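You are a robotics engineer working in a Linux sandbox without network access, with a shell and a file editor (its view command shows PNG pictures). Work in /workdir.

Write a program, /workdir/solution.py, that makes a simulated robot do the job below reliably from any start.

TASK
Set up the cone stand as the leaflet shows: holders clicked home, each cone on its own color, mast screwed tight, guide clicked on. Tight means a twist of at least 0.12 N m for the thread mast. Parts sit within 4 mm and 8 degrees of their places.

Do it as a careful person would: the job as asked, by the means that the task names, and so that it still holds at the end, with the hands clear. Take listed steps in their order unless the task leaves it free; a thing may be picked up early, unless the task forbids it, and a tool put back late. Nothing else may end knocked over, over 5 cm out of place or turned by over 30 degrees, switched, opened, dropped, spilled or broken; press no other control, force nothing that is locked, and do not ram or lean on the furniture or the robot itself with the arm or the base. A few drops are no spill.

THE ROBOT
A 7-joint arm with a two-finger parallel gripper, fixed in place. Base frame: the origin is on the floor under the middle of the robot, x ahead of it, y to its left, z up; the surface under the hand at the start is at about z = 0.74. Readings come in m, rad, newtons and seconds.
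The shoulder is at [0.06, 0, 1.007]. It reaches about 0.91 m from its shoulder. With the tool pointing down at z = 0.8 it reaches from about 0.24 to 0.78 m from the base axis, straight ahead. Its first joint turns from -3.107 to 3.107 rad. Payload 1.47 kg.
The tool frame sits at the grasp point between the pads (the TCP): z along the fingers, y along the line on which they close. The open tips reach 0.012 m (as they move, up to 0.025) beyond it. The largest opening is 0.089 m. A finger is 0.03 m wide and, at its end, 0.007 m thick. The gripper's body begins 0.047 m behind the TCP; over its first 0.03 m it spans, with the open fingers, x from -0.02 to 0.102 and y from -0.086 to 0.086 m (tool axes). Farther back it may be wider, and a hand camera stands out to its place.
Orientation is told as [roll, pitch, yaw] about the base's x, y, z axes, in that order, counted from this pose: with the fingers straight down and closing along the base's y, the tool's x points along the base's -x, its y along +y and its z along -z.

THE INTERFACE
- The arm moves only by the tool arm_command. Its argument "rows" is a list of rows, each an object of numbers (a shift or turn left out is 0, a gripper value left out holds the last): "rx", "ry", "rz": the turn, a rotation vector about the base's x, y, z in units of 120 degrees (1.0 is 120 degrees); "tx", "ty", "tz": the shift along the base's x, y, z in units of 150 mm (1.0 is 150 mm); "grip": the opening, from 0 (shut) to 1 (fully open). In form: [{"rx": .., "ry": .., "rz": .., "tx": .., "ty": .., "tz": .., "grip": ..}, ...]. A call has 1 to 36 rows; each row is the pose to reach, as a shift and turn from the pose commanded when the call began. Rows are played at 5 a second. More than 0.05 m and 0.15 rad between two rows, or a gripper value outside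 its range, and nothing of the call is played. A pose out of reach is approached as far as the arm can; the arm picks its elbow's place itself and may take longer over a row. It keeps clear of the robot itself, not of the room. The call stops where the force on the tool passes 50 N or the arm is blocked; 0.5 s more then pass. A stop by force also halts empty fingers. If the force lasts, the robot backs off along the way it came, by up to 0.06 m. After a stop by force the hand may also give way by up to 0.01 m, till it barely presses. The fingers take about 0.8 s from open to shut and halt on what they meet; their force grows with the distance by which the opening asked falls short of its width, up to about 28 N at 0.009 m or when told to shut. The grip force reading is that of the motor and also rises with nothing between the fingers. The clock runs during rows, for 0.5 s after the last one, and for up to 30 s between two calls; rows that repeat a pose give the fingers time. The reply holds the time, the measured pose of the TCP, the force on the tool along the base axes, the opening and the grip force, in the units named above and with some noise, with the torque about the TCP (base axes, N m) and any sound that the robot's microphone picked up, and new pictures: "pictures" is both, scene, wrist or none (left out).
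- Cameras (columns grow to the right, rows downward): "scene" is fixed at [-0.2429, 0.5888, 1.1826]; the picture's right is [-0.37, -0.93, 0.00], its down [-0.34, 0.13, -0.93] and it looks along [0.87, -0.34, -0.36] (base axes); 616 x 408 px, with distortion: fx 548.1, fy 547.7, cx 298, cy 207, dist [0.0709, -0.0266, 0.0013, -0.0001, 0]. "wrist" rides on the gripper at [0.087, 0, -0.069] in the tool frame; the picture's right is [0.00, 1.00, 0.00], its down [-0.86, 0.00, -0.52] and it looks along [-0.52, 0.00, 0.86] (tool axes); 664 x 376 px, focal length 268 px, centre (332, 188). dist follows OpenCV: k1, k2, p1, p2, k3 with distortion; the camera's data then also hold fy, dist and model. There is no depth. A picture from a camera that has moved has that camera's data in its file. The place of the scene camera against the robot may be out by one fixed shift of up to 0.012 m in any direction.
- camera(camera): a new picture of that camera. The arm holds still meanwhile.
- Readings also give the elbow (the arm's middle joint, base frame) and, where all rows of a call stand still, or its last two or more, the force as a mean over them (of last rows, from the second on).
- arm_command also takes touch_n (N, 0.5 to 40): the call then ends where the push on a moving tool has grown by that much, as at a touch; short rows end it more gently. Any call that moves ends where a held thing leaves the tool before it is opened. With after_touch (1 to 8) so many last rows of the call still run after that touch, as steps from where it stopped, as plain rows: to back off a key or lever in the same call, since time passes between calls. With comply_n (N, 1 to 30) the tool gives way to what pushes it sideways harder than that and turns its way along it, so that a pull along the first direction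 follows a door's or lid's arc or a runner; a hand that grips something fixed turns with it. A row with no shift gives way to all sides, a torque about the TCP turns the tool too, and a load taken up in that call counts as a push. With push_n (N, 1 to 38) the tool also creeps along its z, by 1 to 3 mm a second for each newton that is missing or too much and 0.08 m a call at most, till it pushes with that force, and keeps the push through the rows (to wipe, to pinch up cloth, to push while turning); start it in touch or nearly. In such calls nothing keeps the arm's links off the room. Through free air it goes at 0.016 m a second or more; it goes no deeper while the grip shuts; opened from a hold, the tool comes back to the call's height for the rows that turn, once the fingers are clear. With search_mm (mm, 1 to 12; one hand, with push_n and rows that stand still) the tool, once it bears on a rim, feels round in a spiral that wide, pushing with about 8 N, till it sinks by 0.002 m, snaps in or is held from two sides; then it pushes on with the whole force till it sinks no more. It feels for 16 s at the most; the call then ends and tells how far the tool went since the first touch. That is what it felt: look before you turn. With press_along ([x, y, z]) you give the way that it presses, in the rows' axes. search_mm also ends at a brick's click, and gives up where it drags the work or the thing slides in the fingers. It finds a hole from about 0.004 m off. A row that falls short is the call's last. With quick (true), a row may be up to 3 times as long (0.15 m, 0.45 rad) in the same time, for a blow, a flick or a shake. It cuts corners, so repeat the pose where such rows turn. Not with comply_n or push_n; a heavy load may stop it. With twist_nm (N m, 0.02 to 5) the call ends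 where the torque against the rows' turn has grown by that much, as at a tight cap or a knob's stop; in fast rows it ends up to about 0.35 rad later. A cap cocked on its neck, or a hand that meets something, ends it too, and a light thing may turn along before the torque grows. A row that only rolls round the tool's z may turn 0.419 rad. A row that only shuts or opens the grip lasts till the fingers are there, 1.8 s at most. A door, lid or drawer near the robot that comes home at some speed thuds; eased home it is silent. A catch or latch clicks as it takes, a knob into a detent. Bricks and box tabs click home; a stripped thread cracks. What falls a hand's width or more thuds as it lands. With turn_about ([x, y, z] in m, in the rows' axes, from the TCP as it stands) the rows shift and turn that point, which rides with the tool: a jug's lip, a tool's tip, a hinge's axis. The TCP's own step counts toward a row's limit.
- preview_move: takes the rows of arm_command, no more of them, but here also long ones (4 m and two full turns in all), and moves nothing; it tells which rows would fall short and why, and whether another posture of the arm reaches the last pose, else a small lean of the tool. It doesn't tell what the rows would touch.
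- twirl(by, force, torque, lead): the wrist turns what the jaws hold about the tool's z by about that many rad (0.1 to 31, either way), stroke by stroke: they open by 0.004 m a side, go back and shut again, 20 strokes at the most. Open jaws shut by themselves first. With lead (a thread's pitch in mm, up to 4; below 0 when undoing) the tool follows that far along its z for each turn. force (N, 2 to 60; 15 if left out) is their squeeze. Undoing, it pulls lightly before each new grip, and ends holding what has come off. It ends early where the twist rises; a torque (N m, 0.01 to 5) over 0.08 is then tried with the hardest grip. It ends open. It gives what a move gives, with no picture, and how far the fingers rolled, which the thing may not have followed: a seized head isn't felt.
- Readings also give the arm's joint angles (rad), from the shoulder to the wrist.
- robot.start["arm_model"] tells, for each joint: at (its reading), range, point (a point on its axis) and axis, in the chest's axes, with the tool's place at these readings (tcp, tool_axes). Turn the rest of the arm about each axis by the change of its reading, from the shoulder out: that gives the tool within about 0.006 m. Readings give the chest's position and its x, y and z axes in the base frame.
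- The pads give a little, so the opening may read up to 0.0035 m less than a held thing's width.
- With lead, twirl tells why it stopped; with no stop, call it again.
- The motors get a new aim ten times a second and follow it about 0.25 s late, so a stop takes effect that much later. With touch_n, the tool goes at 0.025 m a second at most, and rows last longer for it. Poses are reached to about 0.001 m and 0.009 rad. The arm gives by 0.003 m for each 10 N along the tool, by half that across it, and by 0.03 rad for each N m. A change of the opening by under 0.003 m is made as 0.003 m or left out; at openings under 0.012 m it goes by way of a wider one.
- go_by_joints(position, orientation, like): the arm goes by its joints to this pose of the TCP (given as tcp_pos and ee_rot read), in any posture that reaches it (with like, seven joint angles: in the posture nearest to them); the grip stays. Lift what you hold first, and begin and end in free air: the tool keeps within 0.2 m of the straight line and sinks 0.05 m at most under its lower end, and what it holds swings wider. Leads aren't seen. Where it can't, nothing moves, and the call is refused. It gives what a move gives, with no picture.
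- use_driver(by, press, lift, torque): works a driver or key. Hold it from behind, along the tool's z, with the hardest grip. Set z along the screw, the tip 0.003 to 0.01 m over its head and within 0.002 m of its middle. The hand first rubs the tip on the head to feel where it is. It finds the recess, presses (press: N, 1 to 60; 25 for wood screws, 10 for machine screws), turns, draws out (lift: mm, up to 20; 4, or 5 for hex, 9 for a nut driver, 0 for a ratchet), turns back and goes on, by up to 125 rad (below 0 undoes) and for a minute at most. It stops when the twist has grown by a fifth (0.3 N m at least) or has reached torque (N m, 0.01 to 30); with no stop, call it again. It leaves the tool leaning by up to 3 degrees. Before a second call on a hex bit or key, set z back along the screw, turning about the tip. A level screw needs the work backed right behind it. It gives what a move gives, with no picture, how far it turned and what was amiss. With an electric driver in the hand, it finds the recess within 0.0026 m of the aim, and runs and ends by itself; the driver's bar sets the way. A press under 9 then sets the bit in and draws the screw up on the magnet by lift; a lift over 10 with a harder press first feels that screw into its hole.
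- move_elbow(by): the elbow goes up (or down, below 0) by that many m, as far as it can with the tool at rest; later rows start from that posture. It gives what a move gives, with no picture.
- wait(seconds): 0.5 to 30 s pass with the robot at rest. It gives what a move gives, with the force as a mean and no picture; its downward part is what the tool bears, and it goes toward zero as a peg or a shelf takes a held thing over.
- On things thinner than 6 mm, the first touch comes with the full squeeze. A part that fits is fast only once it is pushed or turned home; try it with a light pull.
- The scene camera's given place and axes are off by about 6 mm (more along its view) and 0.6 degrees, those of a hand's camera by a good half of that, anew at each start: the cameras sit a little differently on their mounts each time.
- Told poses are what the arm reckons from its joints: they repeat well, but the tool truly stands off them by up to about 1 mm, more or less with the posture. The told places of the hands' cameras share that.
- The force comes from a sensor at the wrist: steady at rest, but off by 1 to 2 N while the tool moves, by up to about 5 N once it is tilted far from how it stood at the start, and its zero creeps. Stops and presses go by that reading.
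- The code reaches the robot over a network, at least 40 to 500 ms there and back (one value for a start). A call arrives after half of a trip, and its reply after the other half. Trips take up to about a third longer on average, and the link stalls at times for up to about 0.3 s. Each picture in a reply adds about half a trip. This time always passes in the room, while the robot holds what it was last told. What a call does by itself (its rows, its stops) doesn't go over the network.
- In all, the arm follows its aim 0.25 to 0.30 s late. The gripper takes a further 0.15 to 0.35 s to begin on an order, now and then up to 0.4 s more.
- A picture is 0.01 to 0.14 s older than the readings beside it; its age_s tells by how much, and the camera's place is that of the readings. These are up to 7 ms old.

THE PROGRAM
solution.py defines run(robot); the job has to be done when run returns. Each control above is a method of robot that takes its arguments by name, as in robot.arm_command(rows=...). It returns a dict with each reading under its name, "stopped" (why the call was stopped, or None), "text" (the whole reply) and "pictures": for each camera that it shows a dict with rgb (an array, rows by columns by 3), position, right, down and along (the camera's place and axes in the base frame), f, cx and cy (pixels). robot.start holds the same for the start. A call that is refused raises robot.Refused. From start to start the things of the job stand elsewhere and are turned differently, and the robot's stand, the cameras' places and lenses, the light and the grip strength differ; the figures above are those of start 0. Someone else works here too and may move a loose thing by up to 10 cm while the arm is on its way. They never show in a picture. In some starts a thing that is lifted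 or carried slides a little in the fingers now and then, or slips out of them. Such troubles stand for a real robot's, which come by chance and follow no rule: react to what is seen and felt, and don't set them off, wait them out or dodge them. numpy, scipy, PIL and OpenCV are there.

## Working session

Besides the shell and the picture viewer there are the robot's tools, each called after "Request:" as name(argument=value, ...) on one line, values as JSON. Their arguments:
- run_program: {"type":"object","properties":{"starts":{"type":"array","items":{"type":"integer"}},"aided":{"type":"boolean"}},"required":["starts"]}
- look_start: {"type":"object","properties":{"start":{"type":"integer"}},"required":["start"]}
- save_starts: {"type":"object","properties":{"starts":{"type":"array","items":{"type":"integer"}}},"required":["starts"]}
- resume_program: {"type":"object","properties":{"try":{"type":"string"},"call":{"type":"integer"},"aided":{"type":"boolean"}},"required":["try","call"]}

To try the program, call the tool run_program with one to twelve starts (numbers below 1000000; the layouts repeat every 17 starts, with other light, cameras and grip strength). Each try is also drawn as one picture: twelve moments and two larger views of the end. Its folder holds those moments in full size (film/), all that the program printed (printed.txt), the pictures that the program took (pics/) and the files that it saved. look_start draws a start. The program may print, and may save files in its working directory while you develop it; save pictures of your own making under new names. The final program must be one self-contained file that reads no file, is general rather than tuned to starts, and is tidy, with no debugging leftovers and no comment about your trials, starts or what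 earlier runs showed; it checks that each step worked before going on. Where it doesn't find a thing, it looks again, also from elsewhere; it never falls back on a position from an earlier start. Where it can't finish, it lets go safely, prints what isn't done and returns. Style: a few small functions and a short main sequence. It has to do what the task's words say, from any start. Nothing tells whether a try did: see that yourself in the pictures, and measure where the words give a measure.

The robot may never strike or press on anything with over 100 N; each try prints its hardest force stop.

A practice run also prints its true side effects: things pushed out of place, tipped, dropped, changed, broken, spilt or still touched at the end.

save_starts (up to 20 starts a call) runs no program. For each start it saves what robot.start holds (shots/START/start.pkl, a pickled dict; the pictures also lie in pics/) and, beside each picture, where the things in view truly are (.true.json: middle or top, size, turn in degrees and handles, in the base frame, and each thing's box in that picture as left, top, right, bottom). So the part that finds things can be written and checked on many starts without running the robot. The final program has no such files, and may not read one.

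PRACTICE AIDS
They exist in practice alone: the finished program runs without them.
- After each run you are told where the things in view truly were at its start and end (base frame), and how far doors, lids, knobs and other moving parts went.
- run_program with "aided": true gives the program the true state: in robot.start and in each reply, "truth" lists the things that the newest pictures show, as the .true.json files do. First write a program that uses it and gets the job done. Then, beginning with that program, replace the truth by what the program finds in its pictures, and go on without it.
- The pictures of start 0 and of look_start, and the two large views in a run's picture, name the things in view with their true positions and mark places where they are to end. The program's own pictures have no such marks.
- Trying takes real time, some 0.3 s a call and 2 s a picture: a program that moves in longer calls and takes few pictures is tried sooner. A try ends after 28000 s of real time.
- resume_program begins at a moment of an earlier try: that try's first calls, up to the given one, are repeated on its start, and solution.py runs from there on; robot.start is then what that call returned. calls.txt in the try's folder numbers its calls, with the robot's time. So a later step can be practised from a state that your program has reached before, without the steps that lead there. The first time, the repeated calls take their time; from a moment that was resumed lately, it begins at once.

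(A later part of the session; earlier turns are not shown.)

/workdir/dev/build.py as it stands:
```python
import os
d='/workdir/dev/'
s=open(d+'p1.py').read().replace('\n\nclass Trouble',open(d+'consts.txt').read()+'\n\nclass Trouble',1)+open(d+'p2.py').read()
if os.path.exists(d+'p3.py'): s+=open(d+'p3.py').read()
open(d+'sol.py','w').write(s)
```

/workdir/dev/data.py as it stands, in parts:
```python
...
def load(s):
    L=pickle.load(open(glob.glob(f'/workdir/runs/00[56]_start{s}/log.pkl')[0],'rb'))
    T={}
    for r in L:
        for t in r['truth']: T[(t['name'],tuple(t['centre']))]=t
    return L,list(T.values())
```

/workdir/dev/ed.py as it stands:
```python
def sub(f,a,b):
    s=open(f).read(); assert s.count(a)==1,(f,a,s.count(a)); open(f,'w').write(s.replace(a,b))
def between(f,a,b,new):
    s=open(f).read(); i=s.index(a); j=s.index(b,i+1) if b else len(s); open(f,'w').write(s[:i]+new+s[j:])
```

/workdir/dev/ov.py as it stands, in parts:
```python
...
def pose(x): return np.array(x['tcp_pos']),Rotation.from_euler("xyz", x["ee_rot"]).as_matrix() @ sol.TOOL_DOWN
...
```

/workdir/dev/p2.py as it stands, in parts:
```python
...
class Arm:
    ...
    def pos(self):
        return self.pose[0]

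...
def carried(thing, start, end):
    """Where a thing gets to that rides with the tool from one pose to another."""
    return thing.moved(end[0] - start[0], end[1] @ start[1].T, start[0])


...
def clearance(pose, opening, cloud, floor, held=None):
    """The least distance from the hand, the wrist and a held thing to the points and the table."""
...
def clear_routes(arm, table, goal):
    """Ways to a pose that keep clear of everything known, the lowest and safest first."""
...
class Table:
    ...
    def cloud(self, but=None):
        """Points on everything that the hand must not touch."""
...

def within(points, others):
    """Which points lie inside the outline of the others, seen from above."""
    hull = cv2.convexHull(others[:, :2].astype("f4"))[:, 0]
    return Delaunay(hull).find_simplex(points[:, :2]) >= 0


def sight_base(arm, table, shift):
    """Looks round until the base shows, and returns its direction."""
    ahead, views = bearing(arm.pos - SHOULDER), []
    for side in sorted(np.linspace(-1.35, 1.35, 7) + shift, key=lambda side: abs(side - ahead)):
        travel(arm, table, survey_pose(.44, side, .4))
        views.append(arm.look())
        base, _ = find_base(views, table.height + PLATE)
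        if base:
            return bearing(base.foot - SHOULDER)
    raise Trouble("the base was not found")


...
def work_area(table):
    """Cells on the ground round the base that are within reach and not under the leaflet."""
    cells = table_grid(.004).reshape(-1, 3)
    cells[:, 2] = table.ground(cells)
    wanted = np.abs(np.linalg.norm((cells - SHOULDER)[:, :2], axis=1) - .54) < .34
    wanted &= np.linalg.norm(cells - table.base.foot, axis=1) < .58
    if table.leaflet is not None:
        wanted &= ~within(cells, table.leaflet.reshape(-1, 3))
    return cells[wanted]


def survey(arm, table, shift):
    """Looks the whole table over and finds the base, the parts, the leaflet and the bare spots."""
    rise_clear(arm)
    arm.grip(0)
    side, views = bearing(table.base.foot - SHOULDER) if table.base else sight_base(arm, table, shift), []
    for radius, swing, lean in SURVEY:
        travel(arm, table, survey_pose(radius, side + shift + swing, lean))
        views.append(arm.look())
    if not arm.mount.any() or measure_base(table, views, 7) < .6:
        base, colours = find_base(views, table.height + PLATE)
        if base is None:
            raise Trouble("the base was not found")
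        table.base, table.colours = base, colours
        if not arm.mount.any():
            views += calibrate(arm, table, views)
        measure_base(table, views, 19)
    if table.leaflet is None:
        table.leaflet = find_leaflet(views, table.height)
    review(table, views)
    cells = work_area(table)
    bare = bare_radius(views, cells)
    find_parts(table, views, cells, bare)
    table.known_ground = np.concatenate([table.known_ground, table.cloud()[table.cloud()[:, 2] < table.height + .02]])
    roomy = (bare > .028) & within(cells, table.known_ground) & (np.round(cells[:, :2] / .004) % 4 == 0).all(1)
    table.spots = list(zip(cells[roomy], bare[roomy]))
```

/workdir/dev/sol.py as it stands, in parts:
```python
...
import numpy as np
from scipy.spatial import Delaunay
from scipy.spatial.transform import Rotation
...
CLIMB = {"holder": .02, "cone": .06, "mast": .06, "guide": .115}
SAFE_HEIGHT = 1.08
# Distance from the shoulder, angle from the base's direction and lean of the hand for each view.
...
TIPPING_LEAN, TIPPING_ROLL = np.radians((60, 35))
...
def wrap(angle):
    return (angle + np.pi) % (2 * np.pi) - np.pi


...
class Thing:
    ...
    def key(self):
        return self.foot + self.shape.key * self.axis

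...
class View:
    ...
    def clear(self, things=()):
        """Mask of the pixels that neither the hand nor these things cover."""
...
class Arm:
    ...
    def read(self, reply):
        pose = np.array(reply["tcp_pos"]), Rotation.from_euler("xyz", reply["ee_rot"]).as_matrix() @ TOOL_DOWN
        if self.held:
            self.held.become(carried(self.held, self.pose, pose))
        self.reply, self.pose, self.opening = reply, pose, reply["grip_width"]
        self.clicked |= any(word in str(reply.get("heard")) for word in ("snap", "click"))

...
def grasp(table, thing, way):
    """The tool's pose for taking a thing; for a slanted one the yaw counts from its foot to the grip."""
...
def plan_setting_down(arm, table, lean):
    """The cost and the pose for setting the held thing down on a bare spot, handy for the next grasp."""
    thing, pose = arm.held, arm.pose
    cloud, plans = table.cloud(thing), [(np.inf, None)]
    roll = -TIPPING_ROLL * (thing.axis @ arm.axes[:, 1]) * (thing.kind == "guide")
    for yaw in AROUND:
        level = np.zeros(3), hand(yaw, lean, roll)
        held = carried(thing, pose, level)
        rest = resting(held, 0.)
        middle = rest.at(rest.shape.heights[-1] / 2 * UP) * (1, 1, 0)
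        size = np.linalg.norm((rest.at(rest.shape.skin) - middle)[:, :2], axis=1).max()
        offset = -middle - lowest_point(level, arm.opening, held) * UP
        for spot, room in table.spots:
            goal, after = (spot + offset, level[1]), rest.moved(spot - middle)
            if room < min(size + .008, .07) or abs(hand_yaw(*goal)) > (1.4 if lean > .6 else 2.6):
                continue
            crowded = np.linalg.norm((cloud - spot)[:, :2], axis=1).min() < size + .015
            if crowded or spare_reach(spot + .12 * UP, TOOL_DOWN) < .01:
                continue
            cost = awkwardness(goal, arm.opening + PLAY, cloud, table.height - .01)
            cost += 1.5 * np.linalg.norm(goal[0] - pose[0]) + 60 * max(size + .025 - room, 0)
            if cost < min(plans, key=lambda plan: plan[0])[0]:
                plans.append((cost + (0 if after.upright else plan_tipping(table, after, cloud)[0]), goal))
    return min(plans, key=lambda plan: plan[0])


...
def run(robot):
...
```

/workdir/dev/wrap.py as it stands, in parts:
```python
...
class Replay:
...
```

Request:
run_program(starts=[500,501,502,503,504,505,506,507,508,509,510,511])

```text
start 500: the program ran to its end; ended at 1221 s after 624 calls; force stops 0; side effects: none; picture: runs/048_start500/film.png
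truly, at the start (base frame, m): cone stand base middle [0.462, 0.365, 0.765], turned 135.0 degrees; yellow serger cone middle [0.795, 0.22, 0.787], turned 27.0 degrees; green serger cone middle [0.545, 0.206, 0.787], turned 1.0 degrees; red serger cone middle [0.26, 0.55, 0.787], turned -172.0 degrees; blue serger cone middle [0.321, 0.488, 0.787], turned 122.0 degrees; thread mast middle [0.678, 0.191, 0.835], turned -138.0 degrees; thread guide middle [0.616, 0.107, 0.754], turned -125.0 degrees; cone holder middle [0.417, 0.586, 0.755], turned -86.0 degrees; cone holder middle [0.175, 0.521, 0.755], turned 63.0 degrees; cone holder middle [0.373, 0.215, 0.755], turned 116.0 degrees; cone holder middle [0.619, 0.411, 0.755], turned -74.0 degrees; thumb nut middle [0.665, -0.028, 0.747], turned -135.0 degrees; satin ribbon roll middle [0.735, 0.043, 0.752], turned -135.0 degrees; white reel flange middle [0.742, -0.078, 0.751], turned -135.0 degrees; mast block middle [0.678, 0.191, 0.76], turned -48.0 degrees
truly, at the end (base frame, m): cone stand base middle [0.462, 0.365, 0.765], turned 135.0 degrees; yellow serger cone middle [0.535, 0.365, 0.804], turned 13.0 degrees; green serger cone middle [0.463, 0.291, 0.804], turned 2.0 degrees; red serger cone middle [0.389, 0.365, 0.804], turned 158.0 degrees; blue serger cone middle [0.462, 0.439, 0.804], turned 107.0 degrees; thread mast middle [0.462, 0.365, 0.847], turned -114.0 degrees; thread guide middle [0.462, 0.365, 0.936], turned -109.0 degrees
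Looking again: the holder is no longer in the hand.
Looking again: the guide is no longer in the hand.
The cone stand is set up.

start 501: the program ran to its end; ended at 1474 s after 643 calls; force stops 0; side effects: none; picture: runs/048_start501/film.png
truly, at the start (base frame, m): cone stand base middle [0.516, 0.245, 0.765], turned -139.0 degrees; yellow serger cone middle [0.671, 0.056, 0.787], turned -68.0 degrees; green serger cone middle [0.607, -0.01, 0.787], turned 3.0 degrees; red serger cone middle [0.386, 0.382, 0.787], turned 39.0 degrees; blue serger cone middle [0.423, 0.512, 0.787], turned 75.0 degrees; thread mast middle [0.796, 0.06, 0.835], turned -138.0 degrees; thread guide middle [0.74, 0.177, 0.754], turned -143.0 degrees; cone holder middle [0.468, 0.427, 0.755], turned 136.0 degrees; cone holder middle [0.304, 0.321, 0.755], turned -164.0 degrees; cone holder middle [0.391, 0.162, 0.755], turned -134.0 degrees; cone holder middle [0.605, 0.128, 0.755], turned 151.0 degrees
truly, at the end (base frame, m): cone stand base middle [0.517, 0.245, 0.765], turned -139.0 degrees; yellow serger cone middle [0.522, 0.318, 0.804], turned -58.0 degrees; green serger cone middle [0.591, 0.24, 0.804], turned 29.0 degrees; red serger cone middle [0.512, 0.172, 0.804], turned 20.0 degrees; blue serger cone middle [0.444, 0.25, 0.804], turned -11.0 degrees; thread mast middle [0.517, 0.245, 0.847], turned -109.0 degrees; thread guide middle [0.517, 0.245, 0.936], turned -141.0 degrees
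Looking again: the blue cone is no longer in the hand.
Looking again: the blue cone is no longer in the hand.
Looking again: the fingers did not close on the guide.
The cone stand is set up.

start 502: the program ran to its end; ended at 1151 s after 538 calls; force stops 0; side effects: none; picture: runs/048_start502/film.png
truly, at the start (base frame, m): cone stand base middle [0.413, 0.383, 0.765], turned -140.0 degrees; yellow serger cone middle [0.373, 0.186, 0.787], turned -60.0 degrees; green serger cone middle [0.743, 0.106, 0.787], turned 167.0 degrees; red serger cone middle [0.337, 0.566, 0.787], turned -21.0 degrees; blue serger cone middle [0.202, 0.489, 0.787], turned -45.0 degrees; thread mast middle [0.703, 0.245, 0.835], turned -122.0 degrees; thread guide middle [0.589, 0.181, 0.754], turned -86.0 degrees; cone holder middle [0.24, 0.35, 0.755], turned 101.0 degrees; cone holder middle [0.463, 0.551, 0.755], turned -72.0 degrees; cone holder middle [0.58, 0.446, 0.755], turned -93.0 degrees; cone holder middle [0.675, 0.05, 0.755], turned 65.0 degrees; thumb nut middle [0.7, -0.064, 0.747], turned -135.0 degrees
truly, at the end (base frame, m): cone stand base middle [0.413, 0.383, 0.765], turned -140.0 degrees; yellow serger cone middle [0.419, 0.456, 0.804], turned -35.0 degrees; green serger cone middle [0.487, 0.377, 0.804], turned -168.0 degrees; red serger cone middle [0.407, 0.31, 0.804], turned -42.0 degrees; blue serger cone middle [0.341, 0.39, 0.804], turned -65.0 degrees; thread mast middle [0.413, 0.383, 0.847], turned -97.0 degrees; thread guide middle [0.413, 0.383, 0.936], turned -86.0 degrees
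The cone stand is set up.

start 503: the program ran to its end; ended at 1201 s after 563 calls; force stops 0; side effects: none; picture: runs/048_start503/film.png
truly, at the start (base frame, m): cone stand base middle [0.596, 0.294, 0.765], turned 138.0 degrees; yellow serger cone middle [0.645, 0.112, 0.787], turned -19.0 degrees; green serger cone middle [0.811, 0.215, 0.787], turned -133.0 degrees; red serger cone middle [0.467, 0.444, 0.787], turned 75.0 degrees; blue serger cone middle [0.53, 0.137, 0.787], turned -105.0 degrees; thread mast middle [0.849, 0.115, 0.835], turned -148.0 degrees; thread guide middle [0.754, -0.01, 0.754], turned 38.0 degrees; cone holder middle [0.358, 0.27, 0.755], turned 128.0 degrees; cone holder middle [0.511, 0.539, 0.755], turned 111.0 degrees; cone holder middle [0.411, 0.496, 0.755], turned 51.0 degrees; cone holder middle [0.607, 0.019, 0.755], turned -130.0 degrees
truly, at the end (base frame, m): cone stand base middle [0.596, 0.294, 0.765], turned 138.0 degrees; yellow serger cone middle [0.67, 0.299, 0.804], turned 0.0 degrees; green serger cone middle [0.6, 0.22, 0.804], turned -101.0 degrees; red serger cone middle [0.523, 0.291, 0.804], turned 62.0 degrees; blue serger cone middle [0.592, 0.368, 0.804], turned -86.0 degrees; thread mast middle [0.596, 0.294, 0.847], turned -130.0 degrees; thread guide middle [0.596, 0.294, 0.936], turned 75.0 degrees
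Looking again: the holder is no longer in the hand.
The cone stand is set up.

start 504: the program ran to its end; ended at 1096 s after 454 calls; force stops 0; side effects: none; picture: runs/048_start504/film.png
truly, at the start (base frame, m): cone stand base middle [0.345, 0.343, 0.765], turned -49.0 degrees; yellow serger cone middle [0.425, 0.191, 0.787], turned -133.0 degrees; green serger cone middle [0.748, 0.3, 0.787], turned 113.0 degrees; red serger cone middle [0.173, 0.552, 0.787], turned 99.0 degrees; blue serger cone middle [0.521, 0.407, 0.787], turned 142.0 degrees; thread mast middle [0.578, 0.161, 0.835], turned -112.0 degrees; thread guide middle [0.589, 0.338, 0.754], turned -136.0 degrees; cone holder middle [0.208, 0.265, 0.755], turned -150.0 degrees; cone holder middle [0.329, 0.616, 0.755], turned -35.0 degrees; cone holder middle [0.252, 0.501, 0.755], turned 135.0 degrees; cone holder middle [0.358, 0.152, 0.755], turned 3.0 degrees; mast block middle [0.578, 0.161, 0.76], turned -22.0 degrees; thumb nut middle [0.594, -0.028, 0.747], turned -135.0 degrees; satin ribbon roll middle [0.665, 0.042, 0.752], turned -135.0 degrees
truly, at the end (base frame, m): cone stand base middle [0.345, 0.343, 0.765], turned -49.0 degrees; yellow serger cone middle [0.272, 0.348, 0.804], turned -105.0 degrees; green serger cone middle [0.349, 0.416, 0.804], turned 140.0 degrees; red serger cone middle [0.418, 0.338, 0.804], turned 65.0 degrees; blue serger cone middle [0.341, 0.269, 0.804], turned 139.0 degrees; thread mast middle [0.345, 0.343, 0.847], turned -68.0 degrees; thread guide middle [0.345, 0.343, 0.936], turned -108.0 degrees
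The cone stand is set up.

start 505: the program ran to its end; ended at 1194 s after 544 calls; force stops 0; side effects: none; picture: runs/048_start505/film.png
truly, at the start (base frame, m): cone stand base middle [0.505, 0.239, 0.765], turned -45.0 degrees; yellow serger cone middle [0.637, 0.131, 0.787], turned 110.0 degrees; green serger cone middle [0.749, 0.034, 0.787], turned -146.0 degrees; red serger cone middle [0.508, 0.499, 0.787], turned 145.0 degrees; blue serger cone middle [0.395, 0.533, 0.787], turned 101.0 degrees; thread mast middle [0.851, 0.128, 0.835], turned -110.0 degrees; thread guide middle [0.763, 0.234, 0.754], turned -131.0 degrees; cone holder middle [0.377, 0.158, 0.755], turned -161.0 degrees; cone holder middle [0.347, 0.437, 0.755], turned 78.0 degrees; cone holder middle [0.443, 0.376, 0.755], turned -159.0 degrees; cone holder middle [0.669, 0.302, 0.755], turned 18.0 degrees; thumb nut middle [0.771, -0.134, 0.747], turned -135.0 degrees
truly, at the end (base frame, m): cone stand base middle [0.506, 0.239, 0.765], turned -45.0 degrees; yellow serger cone middle [0.433, 0.239, 0.804], turned 127.0 degrees; green serger cone middle [0.505, 0.312, 0.804], turned -115.0 degrees; red serger cone middle [0.58, 0.239, 0.804], turned 130.0 degrees; blue serger cone middle [0.507, 0.165, 0.804], turned 54.0 degrees; thread mast middle [0.506, 0.239, 0.847], turned -98.0 degrees; thread guide middle [0.506, 0.239, 0.936], turned -108.0 degrees
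Looking again: the blue cone is not where it was.
The cone stand is set up.

start 506: the program ran to its end; ended at 1441 s after 628 calls; force stops 0; side effects: stand holder2 on the floor; picture: runs/048_start506/film.png
truly, at the start (base frame, m): cone stand base middle [0.51, 0.366, 0.765], turned -54.0 degrees; yellow serger cone middle [0.701, 0.411, 0.787], turned -172.0 degrees; green serger cone middle [0.582, 0.075, 0.787], turned -132.0 degrees; red serger cone middle [0.383, 0.609, 0.787], turned 147.0 degrees; blue serger cone middle [0.327, 0.466, 0.787], turned 73.0 degrees; thread mast middle [0.809, 0.26, 0.835], turned -157.0 degrees; thread guide middle [0.605, 0.209, 0.754], turned 140.0 degrees; cone holder middle [0.466, 0.189, 0.755], turned -22.0 degrees; cone holder middle [0.284, 0.349, 0.755], turned -29.0 degrees; cone holder middle [0.239, 0.522, 0.755], turned -22.0 degrees; cone holder middle [0.743, 0.175, 0.755], turned -22.0 degrees
truly, at the end (base frame, m): cone stand base middle [0.51, 0.366, 0.765], turned -54.0 degrees; yellow serger cone middle [0.701, 0.411, 0.787], turned -172.0 degrees; green serger cone middle [0.582, 0.075, 0.787], turned -132.0 degrees; red serger cone middle [0.383, 0.609, 0.787], turned 147.0 degrees; blue serger cone middle [0.327, 0.466, 0.787], turned 73.0 degrees; thread mast middle [0.809, 0.26, 0.835], turned -157.0 degrees; thread guide middle [0.605, 0.209, 0.754], turned 140.0 degrees; cone holder middle [0.582, 0.354, 0.777], turned -138.0 degrees; cone holder middle [0.498, 0.293, 0.777], turned -141.0 degrees; cone holder middle [0.522, 0.438, 0.777], turned 149.0 degrees
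Looking again: the holder is no longer in the hand.
Looking again: not all parts were found.
Looking again: not all parts were found.
Looking again: no loose holder was found.
Looking again: no loose holder was found.
Looking again: no loose holder was found.
Looking again: no loose holder was found.
Looking again: no loose holder was found.
Looking again: no loose holder was found.
Looking again: no loose holder was found.
Looking again: no loose holder was found.
Not done: yellow holder, blue cone, red cone, green cone, yellow cone, the mast, the guide

start 507: the program ran to its end; ended at 1015 s after 452 calls; force stops 0; side effects: none; picture: runs/048_start507/film.png
truly, at the start (base frame, m): cone stand base middle [0.428, 0.262, 0.765], turned -46.0 degrees; yellow serger cone middle [0.746, 0.127, 0.787], turned 101.0 degrees; green serger cone middle [0.652, 0.032, 0.787], turned 149.0 degrees; red serger cone middle [0.184, 0.365, 0.787], turned -98.0 degrees; blue serger cone middle [0.36, 0.442, 0.787], turned -164.0 degrees; thread mast middle [0.602, 0.108, 0.835], turned -124.0 degrees; thread guide middle [0.683, 0.214, 0.754], turned -140.0 degrees; cone holder middle [0.339, 0.154, 0.755], turned -61.0 degrees; cone holder middle [0.262, 0.224, 0.755], turned -5.0 degrees; cone holder middle [0.598, 0.349, 0.755], turned -31.0 degrees; cone holder middle [0.466, 0.001, 0.755], turned -31.0 degrees; mast block middle [0.602, 0.108, 0.76], turned -34.0 degrees
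truly, at the end (base frame, m): cone stand base middle [0.429, 0.262, 0.765], turned -46.0 degrees; yellow serger cone middle [0.356, 0.263, 0.804], turned 130.0 degrees; green serger cone middle [0.43, 0.336, 0.804], turned -153.0 degrees; red serger cone middle [0.503, 0.261, 0.804], turned -144.0 degrees; blue serger cone middle [0.428, 0.188, 0.804], turned 165.0 degrees; thread mast middle [0.429, 0.262, 0.847], turned -110.0 degrees; thread guide middle [0.429, 0.262, 0.936], turned -108.0 degrees
The cone stand is set up.

start 508: the program ran to its end; ended at 1107 s after 490 calls; force stops 0; side effects: none; picture: runs/048_start508/film.png
truly, at the start (base frame, m): cone stand base middle [0.415, 0.268, 0.765], turned -48.0 degrees; yellow serger cone middle [0.506, 0.134, 0.787], turned 31.0 degrees; green serger cone middle [0.594, -0.07, 0.787], turned -8.0 degrees; red serger cone middle [0.316, 0.426, 0.787], turned 159.0 degrees; blue serger cone middle [0.263, 0.52, 0.787], turned -98.0 degrees; thread mast middle [0.673, 0.128, 0.835], turned -133.0 degrees; thread guide middle [0.638, 0.229, 0.754], turned -136.0 degrees; cone holder middle [0.211, 0.405, 0.755], turned 145.0 degrees; cone holder middle [0.516, 0.379, 0.755], turned 119.0 degrees; cone holder middle [0.198, 0.31, 0.755], turned -113.0 degrees; cone holder middle [0.569, 0.045, 0.755], turned -68.0 degrees; mast block middle [0.673, 0.128, 0.76], turned -43.0 degrees
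truly, at the end (base frame, m): cone stand base middle [0.415, 0.268, 0.765], turned -48.0 degrees; yellow serger cone middle [0.341, 0.273, 0.804], turned 59.0 degrees; green serger cone middle [0.419, 0.343, 0.804], turned 34.0 degrees; red serger cone middle [0.488, 0.265, 0.804], turned 126.0 degrees; blue serger cone middle [0.411, 0.195, 0.804], turned -147.0 degrees; thread mast middle [0.415, 0.268, 0.847], turned -105.0 degrees; thread guide middle [0.415, 0.268, 0.936], turned -114.0 degrees
The cone stand is set up.

start 509: the program ran to its end; ended at 1193 s after 549 calls; force stops 0; side effects: none; picture: runs/048_start509/film.png
truly, at the start (base frame, m): cone stand base middle [0.495, 0.196, 0.765], turned -47.0 degrees; yellow serger cone middle [0.732, -0.051, 0.787], turned 30.0 degrees; green serger cone middle [0.611, -0.034, 0.787], turned -143.0 degrees; red serger cone middle [0.226, 0.393, 0.787], turned -158.0 degrees; blue serger cone middle [0.588, 0.334, 0.787], turned 54.0 degrees; thread mast middle [0.781, 0.07, 0.835], turned -130.0 degrees; thread guide middle [0.693, 0.13, 0.754], turned -144.0 degrees; cone holder middle [0.243, 0.28, 0.755], turned 155.0 degrees; cone holder middle [0.442, 0.471, 0.755], turned -80.0 degrees; cone holder middle [0.4, 0.301, 0.755], turned -139.0 degrees; cone holder middle [0.513, 0.007, 0.755], turned -5.0 degrees; mast block middle [0.781, 0.069, 0.76], turned -40.0 degrees
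truly, at the end (base frame, m): cone stand base middle [0.495, 0.196, 0.765], turned -47.0 degrees; yellow serger cone middle [0.422, 0.198, 0.804], turned 57.0 degrees; green serger cone middle [0.498, 0.269, 0.804], turned -116.0 degrees; red serger cone middle [0.568, 0.194, 0.804], turned 171.0 degrees; blue serger cone middle [0.492, 0.122, 0.804], turned 36.0 degrees; thread mast middle [0.495, 0.196, 0.847], turned -96.0 degrees; thread guide middle [0.495, 0.196, 0.936], turned -166.0 degrees
Looking again: the fingers did not close on the holder.
The cone stand is set up.

start 510: the program ran to its end; ended at 1028 s after 483 calls; force stops 0; side effects: none; picture: runs/048_start510/film.png
truly, at the start (base frame, m): cone stand base middle [0.548, 0.424, 0.765], turned 133.0 degrees; yellow serger cone middle [0.717, 0.081, 0.787], turned 8.0 degrees; green serger cone middle [0.529, 0.145, 0.787], turned 119.0 degrees; red serger cone middle [0.32, 0.515, 0.787], turned 33.0 degrees; blue serger cone middle [0.519, 0.617, 0.787], turned 47.0 degrees; thread mast middle [0.66, 0.158, 0.835], turned -114.0 degrees; thread guide middle [0.681, 0.299, 0.754], turned -131.0 degrees; cone holder middle [0.356, 0.299, 0.755], turned 129.0 degrees; cone holder middle [0.384, 0.348, 0.755], turned -132.0 degrees; cone holder middle [0.388, 0.219, 0.755], turned 137.0 degrees; cone holder middle [0.577, 0.239, 0.755], turned -55.0 degrees; mast block middle [0.66, 0.158, 0.76], turned -24.0 degrees
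truly, at the end (base frame, m): cone stand base middle [0.548, 0.424, 0.765], turned 133.0 degrees; yellow serger cone middle [0.622, 0.422, 0.804], turned -24.0 degrees; green serger cone middle [0.545, 0.35, 0.804], turned 132.0 degrees; red serger cone middle [0.475, 0.427, 0.804], turned 16.0 degrees; blue serger cone middle [0.551, 0.498, 0.804], turned 29.0 degrees; thread mast middle [0.548, 0.424, 0.847], turned -83.0 degrees; thread guide middle [0.548, 0.424, 0.936], turned -106.0 degrees
The cone stand is set up.

start 511: the program ran to its end; ended at 1173 s after 548 calls; force stops 0; side effects: none; picture: runs/048_start511/film.png
truly, at the start (base frame, m): cone stand base middle [0.53, 0.233, 0.765], turned -45.0 degrees; yellow serger cone middle [0.368, 0.183, 0.787], turned -171.0 degrees; green serger cone middle [0.626, 0.041, 0.787], turned 143.0 degrees; red serger cone middle [0.419, 0.379, 0.787], turned -50.0 degrees; blue serger cone middle [0.349, 0.322, 0.787], turned -151.0 degrees; thread mast middle [0.77, 0.054, 0.835], turned -160.0 degrees; thread guide middle [0.751, 0.209, 0.754], turned -142.0 degrees; cone holder middle [0.653, 0.335, 0.755], turned 39.0 degrees; cone holder middle [0.57, 0.478, 0.755], turned 107.0 degrees; cone holder middle [0.41, 0.529, 0.755], turned -168.0 degrees; cone holder middle [0.44, 0.112, 0.755], turned -63.0 degrees
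truly, at the end (base frame, m): cone stand base middle [0.53, 0.233, 0.765], turned -45.0 degrees; yellow serger cone middle [0.457, 0.234, 0.804], turned -172.0 degrees; green serger cone middle [0.53, 0.307, 0.804], turned 173.0 degrees; red serger cone middle [0.604, 0.234, 0.804], turned -65.0 degrees; blue serger cone middle [0.53, 0.16, 0.804], turned 177.0 degrees; thread mast middle [0.53, 0.233, 0.847], turned -125.0 degrees; thread guide middle [0.53, 0.233, 0.936], turned -109.0 degrees
Looking again: the guide is no longer in the hand.
The cone stand is set up.
```

```bash
cd /workdir/runs/048_start506; python3 - <<'E'
import glob,json,numpy as np
T={int(l.split()[0]):l.split()[1:] for l in open('calls.txt') if l[0].isdigit()}
for f in sorted(glob.glob('pics/*_wrist.json')):
    n=int(f[5:8]); p=json.load(open(f)); p=p.get('camera',p)
    if 170<n<345:
        R=np.array([p['right'],p['down'],p['along']]).T; Rc=np.array([[0,1,0],[-.86,0,-.52],[-.52,0,.86]]).T; A=R@np.linalg.inv(Rc); pos=np.array(p['position'])-A@[.087,0,-.069]
        print(n,pos.round(3),A[:,2].round(2))
E
ls film; sed -n '225,300p' calls.txt | awk '{printf "%s:%s:%s ",$1,$2,substr($4,1,3)}'
```

```text
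171 [0.582 0.353 0.844] [ 0.  0. -1.]
173 [0.583 0.354 0.825] [ 0.  0. -1.]
205 [0.582 0.353 0.857] [ 0.    0.   -0.99]
209 [0.738 0.177 0.843] [ 0.19 -0.07 -0.97]
224 [0.385 0.256 0.844] [-0.24 -0.24 -0.93]
241 [0.384 0.272 0.843] [-0. -0. -1.]
249 [0.522 0.438 0.844] [ 0. -0. -1.]
251 [0.521 0.438 0.825] [ 0. -0. -1.]
281 [0.521 0.438 0.853] [ 0.01 -0.   -0.99]
286 [0.235 0.524 0.842] [-0.    0.   -0.99]
302 [0.24  0.432 0.845] [ 0.33 -0.09 -0.94]
314 [0.385 0.265 1.06 ] [ 0.23  0.18 -0.95]
317 [0.414 0.066 1.06 ] [ 0.33  0.06 -0.94]
320 [0.595 0.071 1.06 ] [ 0.39  0.05 -0.91]
324 [0.721 0.229 1.06 ] [ 0.41  0.14 -0.9 ]
327 [0.61  0.363 1.06 ] [ 0.68  0.45 -0.58]
330 [0.587 0.429 1.061] [ 0.34  0.27 -0.9 ]
333 [0.527 0.465 1.06 ] [ 0.57  0.57 -0.58]
343 [0.418 0.601 1.06 ] [ 0.22  0.37 -0.9 ]
00_0s.png
01_32s.png
02_78s.png
03_149s.png
04_213s.png
05_301s.png
06_467s.png
07_654s.png
08_834s.png
09_1004s.png
10_1267s.png
11_1441s.png
225:474.0:arm 226:475.2:arm 227:476.4:arm 228:477.6:arm 229:478.8:arm 230:480.0:arm 231:481.2:arm 232:482.4:arm 233:483.6:arm 234:484.9:arm 235:486.1:arm 236:487.3:arm 237:488.5:arm 238:490.3:arm 239:492.5:arm 240:493.5:arm 241:495.5:arm 242:495.8:pre 243:502.0:arm 244:503.4:arm 245:504.4:arm 246:506.0:arm 247:510.2:arm 248:512.1:arm 249:514.1:arm 250:516.7:pre 251:522.9:arm 252:525.5:arm 253:530.9:arm 254:532.7:arm 255:534.9:arm 256:536.1:arm 257:536.4:pre 258:542.6:arm 259:546.2:arm 260:547.2:arm 261:549.0:arm 262:553.4:arm 263:555.2:arm 264:557.2:arm 265:557.5:pre 266:561.7:arm 267:564.7:go_ 268:565.9:arm 269:566.2:pre 270:570.0:arm 271:571.0:arm 272:571.5:pre 273:575.1:arm 274:576.1:arm 275:576.6:pre 276:580.0:arm 277:581.1:arm 278:581.5:pre 279:585.1:arm 280:586.2:arm 281:586.6:pre 282:590.0:arm 283:591.0:arm 284:591.5:pre 285:594.7:arm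 286:595.7:arm 287:596.2:pre 288:599.4:arm 289:600.4:arm 290:600.9:pre 291:601.1:pre 292:601.4:pre 293:601.7:pre 294:602.0:pre 295:604.2:arm 296:608.0:go_ 297:608.3:pre 298:612.5:arm 299:613.5:arm 300:614.0:pre 
```

View /workdir/runs/048_start506/film.png

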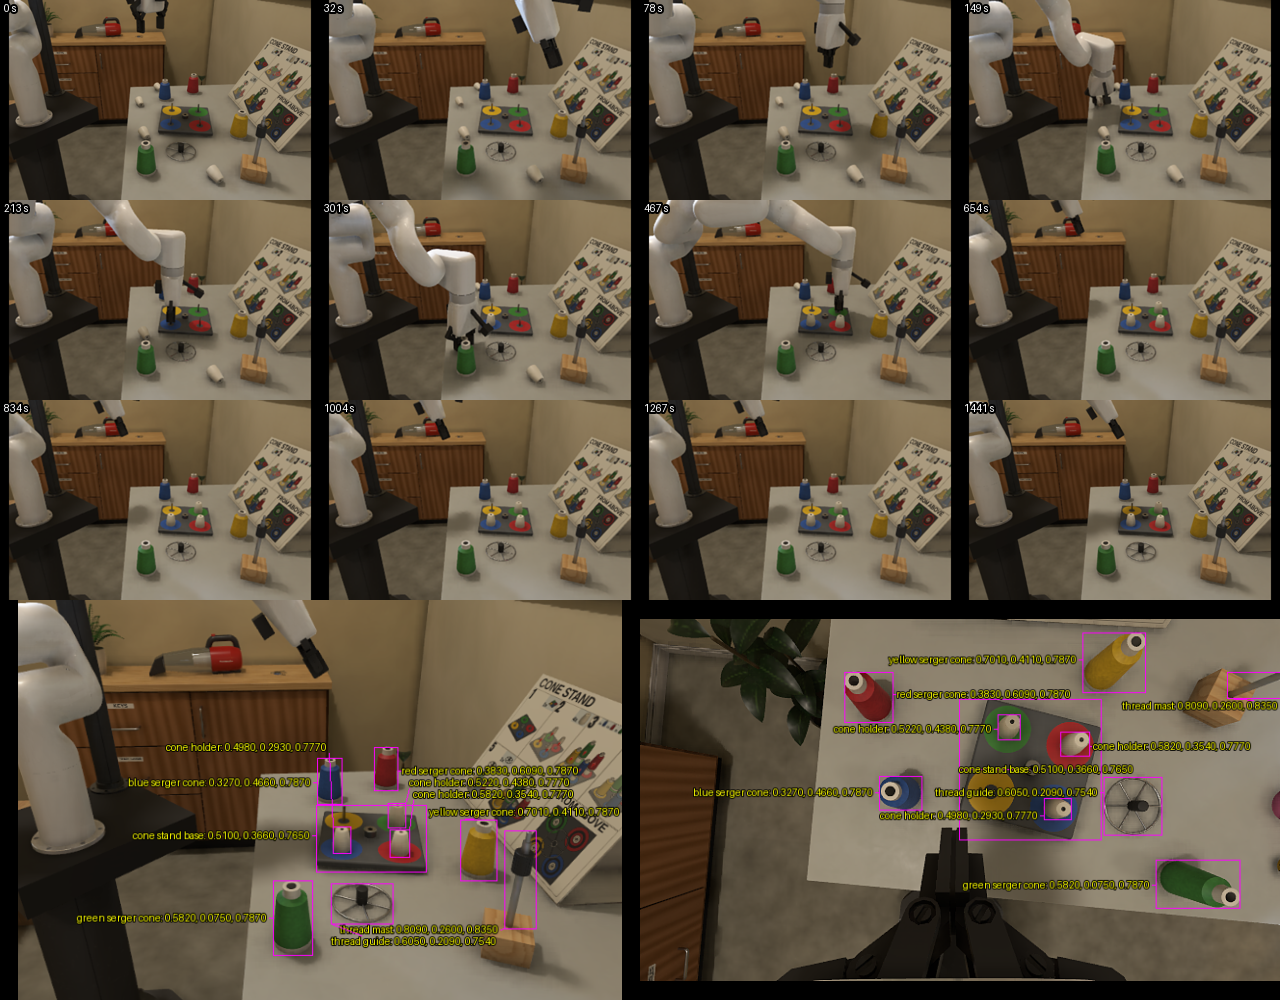

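```bash
cd /workdir/runs/048_start506; python3 - <<'E'
import cv2,numpy as np
ims=[cv2.imread(f'pics/{n:03d}_wrist.png') for n in (286,302,314,343)]
for im,n in zip(ims,(286,302,314,343)): cv2.putText(im,str(n),(3,20),0,.7,(0,255,255),2)
cv2.imwrite('/workdir/dev/m506.png',cv2.resize(np.vstack([np.hstack(ims[:2]),np.hstack(ims[2:])]),None,fx=.8,fy=.8,interpolation=cv2.INTER_AREA))
E
```

```text
(no output)
```

View /workdir/dev/m506.png

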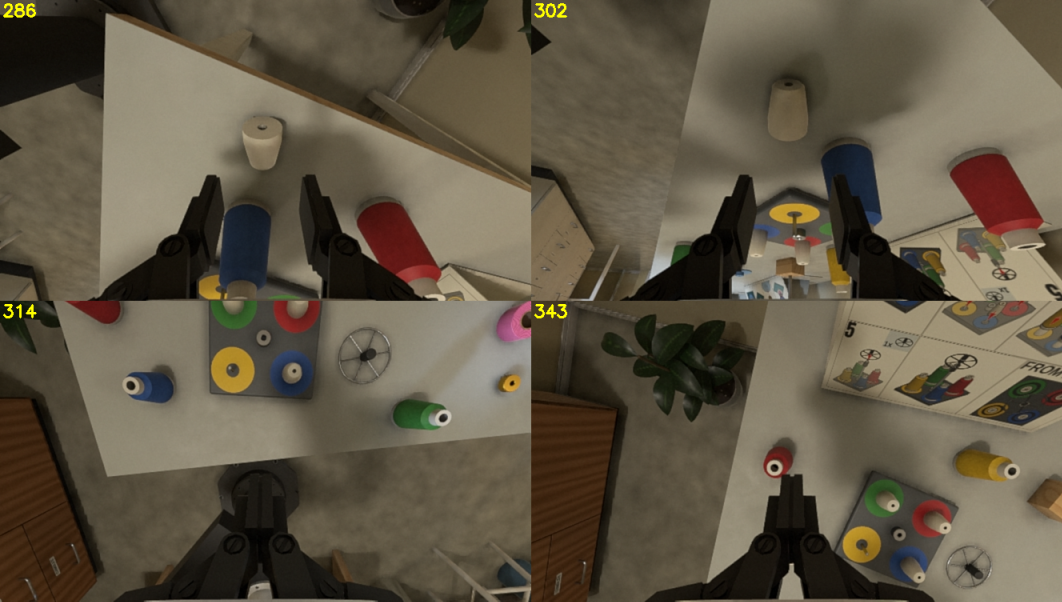

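```bash
cd /workdir/dev; cat > e11.py <<'E'
from ed import *
sub('p1.py','from scipy.spatial import Delaunay','from scipy.spatial import ConvexHull')
between('p2.py','def within(points, others):','def sight_base','''def inset(points, others):
    """How far inside the outline of the others the points lie, seen from above."""
    sides = ConvexHull(others[:, :2]).equations
    return -(points[:, :2] @ sides[:, :2].T + sides[:, 2]).max(1)


''')
sub('p2.py','wanted &= ~within(cells, table.leaflet.reshape(-1, 3))','wanted &= inset(cells, table.leaflet.reshape(-1, 3)) < 0')
sub('p2.py','''    roomy = (bare > .028) & within(cells, table.known_ground) & (np.round(cells[:, :2] / .004) % 4 == 0).all(1)
''','''    roomy = (bare > .028) & (inset(cells, table.known_ground) > 0) & (np.round(cells[:, :2] / .004) % 4 == 0).all(1)
''')
sub('p3.py','''    """The cost and the pose for setting the held thing down on a bare spot, handy for the next grasp."""
''','''    """The cost and the pose for setting the held thing down: on a bare spot well inside the table, and handy."""
''')
sub('p3.py','''    roll = -TIPPING_ROLL *''','''    insets = inset(np.reshape([spot for spot, _ in table.spots], (-1, 3)), table.known_ground)
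    roll = -TIPPING_ROLL *''')
sub('p3.py','for spot, room in table.spots:','for (spot, room), inside in zip(table.spots, insets):')
sub('p3.py','''            cost += 1.5 * np.linalg.norm(goal[0] - pose[0]) + 60 * max(size + .025 - room, 0)
''','''            cost += 1.5 * np.linalg.norm(goal[0] - pose[0]) + 60 * max(size + .025 - room, 0)
            cost += 25 * max(EDGE_ROOM - inside, 0)
''')
sub('consts.txt','SAFE_HEIGHT = 1.08','SAFE_HEIGHT, EDGE_ROOM = 1.08, .12')
E
python3 e11.py; python3 build.py; cat > t21.py <<'E'
import os,sys; os.environ['OMP_NUM_THREADS']=os.environ['OPENBLAS_NUM_THREADS']='1'
import sol,sol_v2 as old,wrap,numpy as np
P=old.plan_setting_down; TR=old.travel; out=[]; car=[]
def both(arm,table,lean):
    c0,g0=P(arm,table,lean); c1,g1=sol.plan_setting_down(arm,table,lean)
    ins=lambda g: sol.inset(old.carried(arm.held,arm.pose,g).key[None],table.known_ground)[0]
    near=lambda g: (old.carried(arm.held,arm.pose,g).key[:2].sum()-table.known_ground[:,:2].sum(1).min())/2**.5
    gap=lambda g: old.clearance(g,arm.opening+old.PLAY,table.cloud(arm.held),table.height-.01)
    out.append('%s %d/%d>%d/%d gap %d>%d d %d>%d'%(arm.held.kind[0],ins(g0)*100,near(g0)*100,ins(g1)*100,near(g1)*100,gap(g0)*1e3,gap(g1)*1e3,100*np.linalg.norm(g0[0]-arm.pos),100*np.linalg.norm(g1[0]-arm.pos)))
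    return c0,g0
def travel(arm,table,goal):
    if arm.held:
        poses=next(old.clear_routes(arm,table,goal),None)
        if poses:
            k=np.array([old.carried(arm.held,arm.pose,p).key for p in poses]); i=sol.inset(k,table.known_ground)
            if i.min()<min(i[0],i[-1])-.015: car.append('%s %d,%d,%d'%(arm.held.kind[0],i[0]*100,i.min()*100,i[-1]*100))
    TR(arm,table,goal)
old.plan_setting_down=both; old.travel=travel; old.print=lambda *a:0
for s in sys.argv[1:]:
    out.clear(); car.clear(); old.run(wrap.Replay('/workdir/runs/042_start'+s)); print(s,' | '.join(out),'|| dips',car,flush=True)
E
(python3 t21.py 300 301 302 303 304 305 > o1.txt 2>&1 &  python3 t21.py 306 307 308 309 310 311 > o2.txt 2>&1; wait); cat o1.txt o2.txt
```

```text
300 h 6/40>9/38 gap 18>19 d 9>8 | h 1/10>8/38 gap 24>17 d 14>35 | h 4/13>13/29 gap 19>30 d 9>9 | h 2/15>10/37 gap 22>14 d 7>22 | h 14/23>14/23 gap 22>22 d 20>20 | h 0/12>10/37 gap 25>14 d 16>31 || dips []
301 h 5/17>11/29 gap 20>12 d 8>8 | h 4/15>13/32 gap 25>19 d 29>13 | h 5/17>11/29 gap 21>12 d 5>13 | h 3/16>13/32 gap 52>18 d 8>21 | h 5/18>9/28 gap 27>25 d 5>11 | h 1/10>12/32 gap 41>21 d 15>30 | h 5/14>9/28 gap 17>25 d 6>17 || dips []
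302 h 4/5>16/27 gap 25>8 d 8>23 | h 1/5>8/8 gap 26>22 d 8>7 | h 1/15>15/25 gap 24>25 d 8>14 | h 4/5>11/25 gap 26>17 d 18>12 | h 0/5>13/23 gap 19>20 d 10>19 | h 1/6>11/25 gap 27>16 d 5>50 || dips []
303 h 0/7>12/12 gap 27>17 d 8>12 | h 12/12>12/12 gap 17>17 d 26>26 | h 11/11>12/12 gap 26>16 d 17>16 | h 11/11>12/12 gap 23>25 d 28>26 || dips []
304 h 1/15>7/28 gap 18>10 d 7>20 | h 5/34>5/34 gap 14>14 d 13>13 | h 1/2>9/29 gap 25>21 d 9>27 | h 2/2>9/10 gap 23>18 d 6>8 | h 7/29>9/29 gap 21>23 d 28>37 | h 10/12>10/12 gap 19>19 d 20>20 | h 8/9>10/11 gap 18>22 d 29>27 || dips []
305 h 1/25>10/24 gap 19>16 d 9>8 | h 6/9>10/16 gap 18>19 d 7>13 | h 10/21>13/23 gap 53>37 d 9>9 | h 9/24>12/23 gap 27>20 d 5>6 | h 12/14>12/14 gap 17>17 d 12>12 | h 14/22>14/22 gap 17>17 d 32>32 || dips []
306 h 9/10>13/13 gap 17>18 d 9>12 | h 10/11>11/12 gap 18>29 d 9>9 | h 11/12>12/13 gap 20>16 d 5>5 | h 2/10>11/11 gap 42>23 d 8>11 | h 4/14>13/13 gap 18>19 d 6>19 | h 9/11>13/13 gap 27>25 d 8>13 || dips []
307 h 0/6>5/26 gap 18>12 d 12>35 | h 3/35>11/32 gap 27>15 d 8>12 | h 8/31>11/32 gap 19>18 d 11>9 | h 5/34>11/32 gap 17>24 d 6>5 | h 2/33>10/34 gap 19>20 d 10>8 | h 2/25>12/21 gap 21>31 d 29>20 | h 0/27>10/34 gap 22>20 d 6>16 || dips []
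308 h 0/5>4/11 gap 23>19 d 12>18 | h 1/7>8/30 gap 19>14 d 25>8 | h 9/17>12/16 gap 18>27 d 17>15 | h 7/17>11/34 gap 24>23 d 9>29 | h 0/25>8/22 gap 19>11 d 8>7 | h 9/17>11/17 gap 28>21 d 9>8 | h 4/22>10/16 gap 21>13 d 6>5 || dips []
309 h 5/34>11/30 gap 19>24 d 9>14 | h 6/33>12/29 gap 18>17 d 10>20 | h 7/32>12/29 gap 19>18 d 32>46 | h 4/5>18/23 gap 34>29 d 8>21 | h 8/9>11/30 gap 22>23 d 5>24 || dips []
310 h 3/3>11/21 gap 28>8 d 18>53 | h 0/13>11/21 gap 19>7 d 20>10 | h 0/28>10/33 gap 17>15 d 8>10 | h 3/3>19/23 gap 17>15 d 8>17 | h 4/4>10/33 gap 24>15 d 5>35 || dips []
311 h 0/16>12/26 gap 18>13 d 23>26 | h 2/2>12/26 gap 22>12 d 9>30 | h 16/25>16/25 gap 25>25 d 35>35 | h 0/16>10/26 gap 18>9 d 17>7 | h 14/26>14/26 gap 33>33 d 9>9 | h 0/16>11/26 gap 18>11 d 17>6 || dips []
```

```bash
cd /workdir/dev; cmp /workdir/solution.py sol_v3.py && echo "solution.py = sol_v3 (self-contained)"; cat > t22.py <<'E'
import os,sys; os.environ['OMP_NUM_THREADS']=os.environ['OPENBLAS_NUM_THREADS']='1'
import sol_v2 as old,wrap,numpy as np,pickle,types
src=open('sol.py').read(); A='25 * max(EDGE_ROOM - inside, 0)'; assert A in src
V={}
for name,term in {'old':'0','lin':A,'q10/8':'(max(.1 - inside, 0) / .08) ** 2','q11/7':'(max(.11 - inside, 0) / .07) ** 2','q12/10':'(max(.12 - inside, 0) / .1) ** 2'}.items():
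    m=types.ModuleType('m'); exec(src.replace(A,term),m.__dict__); V[name]=m
P=old.plan_setting_down; out={k:[] for k in V}
def both(arm,table,lean):
    for k,m in V.items():
        c,g=m.plan_setting_down(arm,table,lean); key=old.carried(arm.held,arm.pose,g).key
        out[k].append((m.inset(key[None],table.known_ground)[0],(key[:2].sum()-table.known_ground[:,:2].sum(1).min())/2**.5,old.clearance(g,arm.opening+old.PLAY,table.cloud(arm.held),table.height-.01),np.linalg.norm(g[0]-arm.pos)))
    return P(arm,table,lean)
old.plan_setting_down=both; old.print=lambda *a:0
B=old.bring
def bring(arm,table,step,*a):
    if step==('holder','yellow'): raise SystemExit
    B(arm,table,step,*a)
old.bring=bring
for s in sys.argv[2:]:
    try: old.run(wrap.Replay('/workdir/runs/042_start'+s))
    except SystemExit: pass
pickle.dump(out,open(sys.argv[1],'wb'))
E
(python3 t22.py a.pkl 300 301 302 303 304 305 &  python3 t22.py b.pkl 306 307 308 309 310 311; wait); python3 - <<'E'
import pickle,numpy as np
a,b=(pickle.load(open(f'/workdir/dev/{n}.pkl','rb')) for n in 'ab')
for k in a:
    x=np.array(a[k]+b[k]); print(k,len(x),'inset pct',np.percentile(x[:,0],[0,10,50]).round(3),'near',np.percentile(x[:,1],[0,10,50]).round(3),'gap',np.percentile(x[:,2],[0,5,15,50]).round(4),'dist mean %.2f'%x[:,3].mean())
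E
```

```text
solution.py = sol_v3 (self-contained)
Still running in the background as job /tmp/bash_jobs.1000/aca9256eb2d7 (pid 11374).
```

```bash
cat /tmp/bash_jobs.1000/aca9256eb2d7/stdout /tmp/bash_jobs.1000/aca9256eb2d7/stderr
```

```text
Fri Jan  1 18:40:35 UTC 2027
solution.py = sol_v3 (self-contained)
old 72 inset pct [-0.001  0.008  0.045] near [0.023 0.054 0.149] gap [0.0145 0.0176 0.0183 0.0216] dist mean 0.13
lin 72 inset pct [0.048 0.089 0.117] near [0.089 0.127 0.261] gap [0.0073 0.0105 0.0131 0.0189] dist mean 0.19
q10/8 72 inset pct [0.042 0.055 0.098] near [0.045 0.103 0.228] gap [0.0115 0.013  0.017  0.0201] dist mean 0.16
q11/7 72 inset pct [0.044 0.069 0.104] near [0.045 0.116 0.24 ] gap [0.0109 0.0125 0.015  0.0196] dist mean 0.17
q12/10 72 inset pct [0.025 0.059 0.103] near [0.034 0.105 0.23 ] gap [0.0115 0.0136 0.0169 0.0198] dist mean 0.16
```

```bash
cd /workdir/dev; python3 - <<'E'
from ed import *
sub('p3.py','25 * max(EDGE_ROOM - inside, 0)','(max(EDGE_ROOM - inside, 0) / .07) ** 2')
sub('consts.txt','1.08, .12','1.08, .11')
E
python3 build.py; awk 'length>120{print FILENAME": "FNR": "length}' sol.py; python3 -c "import sol"; cp sol.py sol_v4.py; cp sol.py /workdir/solution.py; diff sol_v3.py sol_v4.py | grep '^>'
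```

```text
> from scipy.spatial import ConvexHull
> SAFE_HEIGHT, EDGE_ROOM = 1.08, .11
> def inset(points, others):
>     """How far inside the outline of the others the points lie, seen from above."""
>     sides = ConvexHull(others[:, :2]).equations
>     return -(points[:, :2] @ sides[:, :2].T + sides[:, 2]).max(1)
>         wanted &= inset(cells, table.leaflet.reshape(-1, 3)) < 0
>     roomy = (bare > .028) & (inset(cells, table.known_ground) > 0) & (np.round(cells[:, :2] / .004) % 4 == 0).all(1)
>     """The cost and the pose for setting the held thing down: on a bare spot well inside the table, and handy."""
>     insets = inset(np.reshape([spot for spot, _ in table.spots], (-1, 3)), table.known_ground)
>         for (spot, room), inside in zip(table.spots, insets):
>             cost += (max(EDGE_ROOM - inside, 0) / .07) ** 2
```

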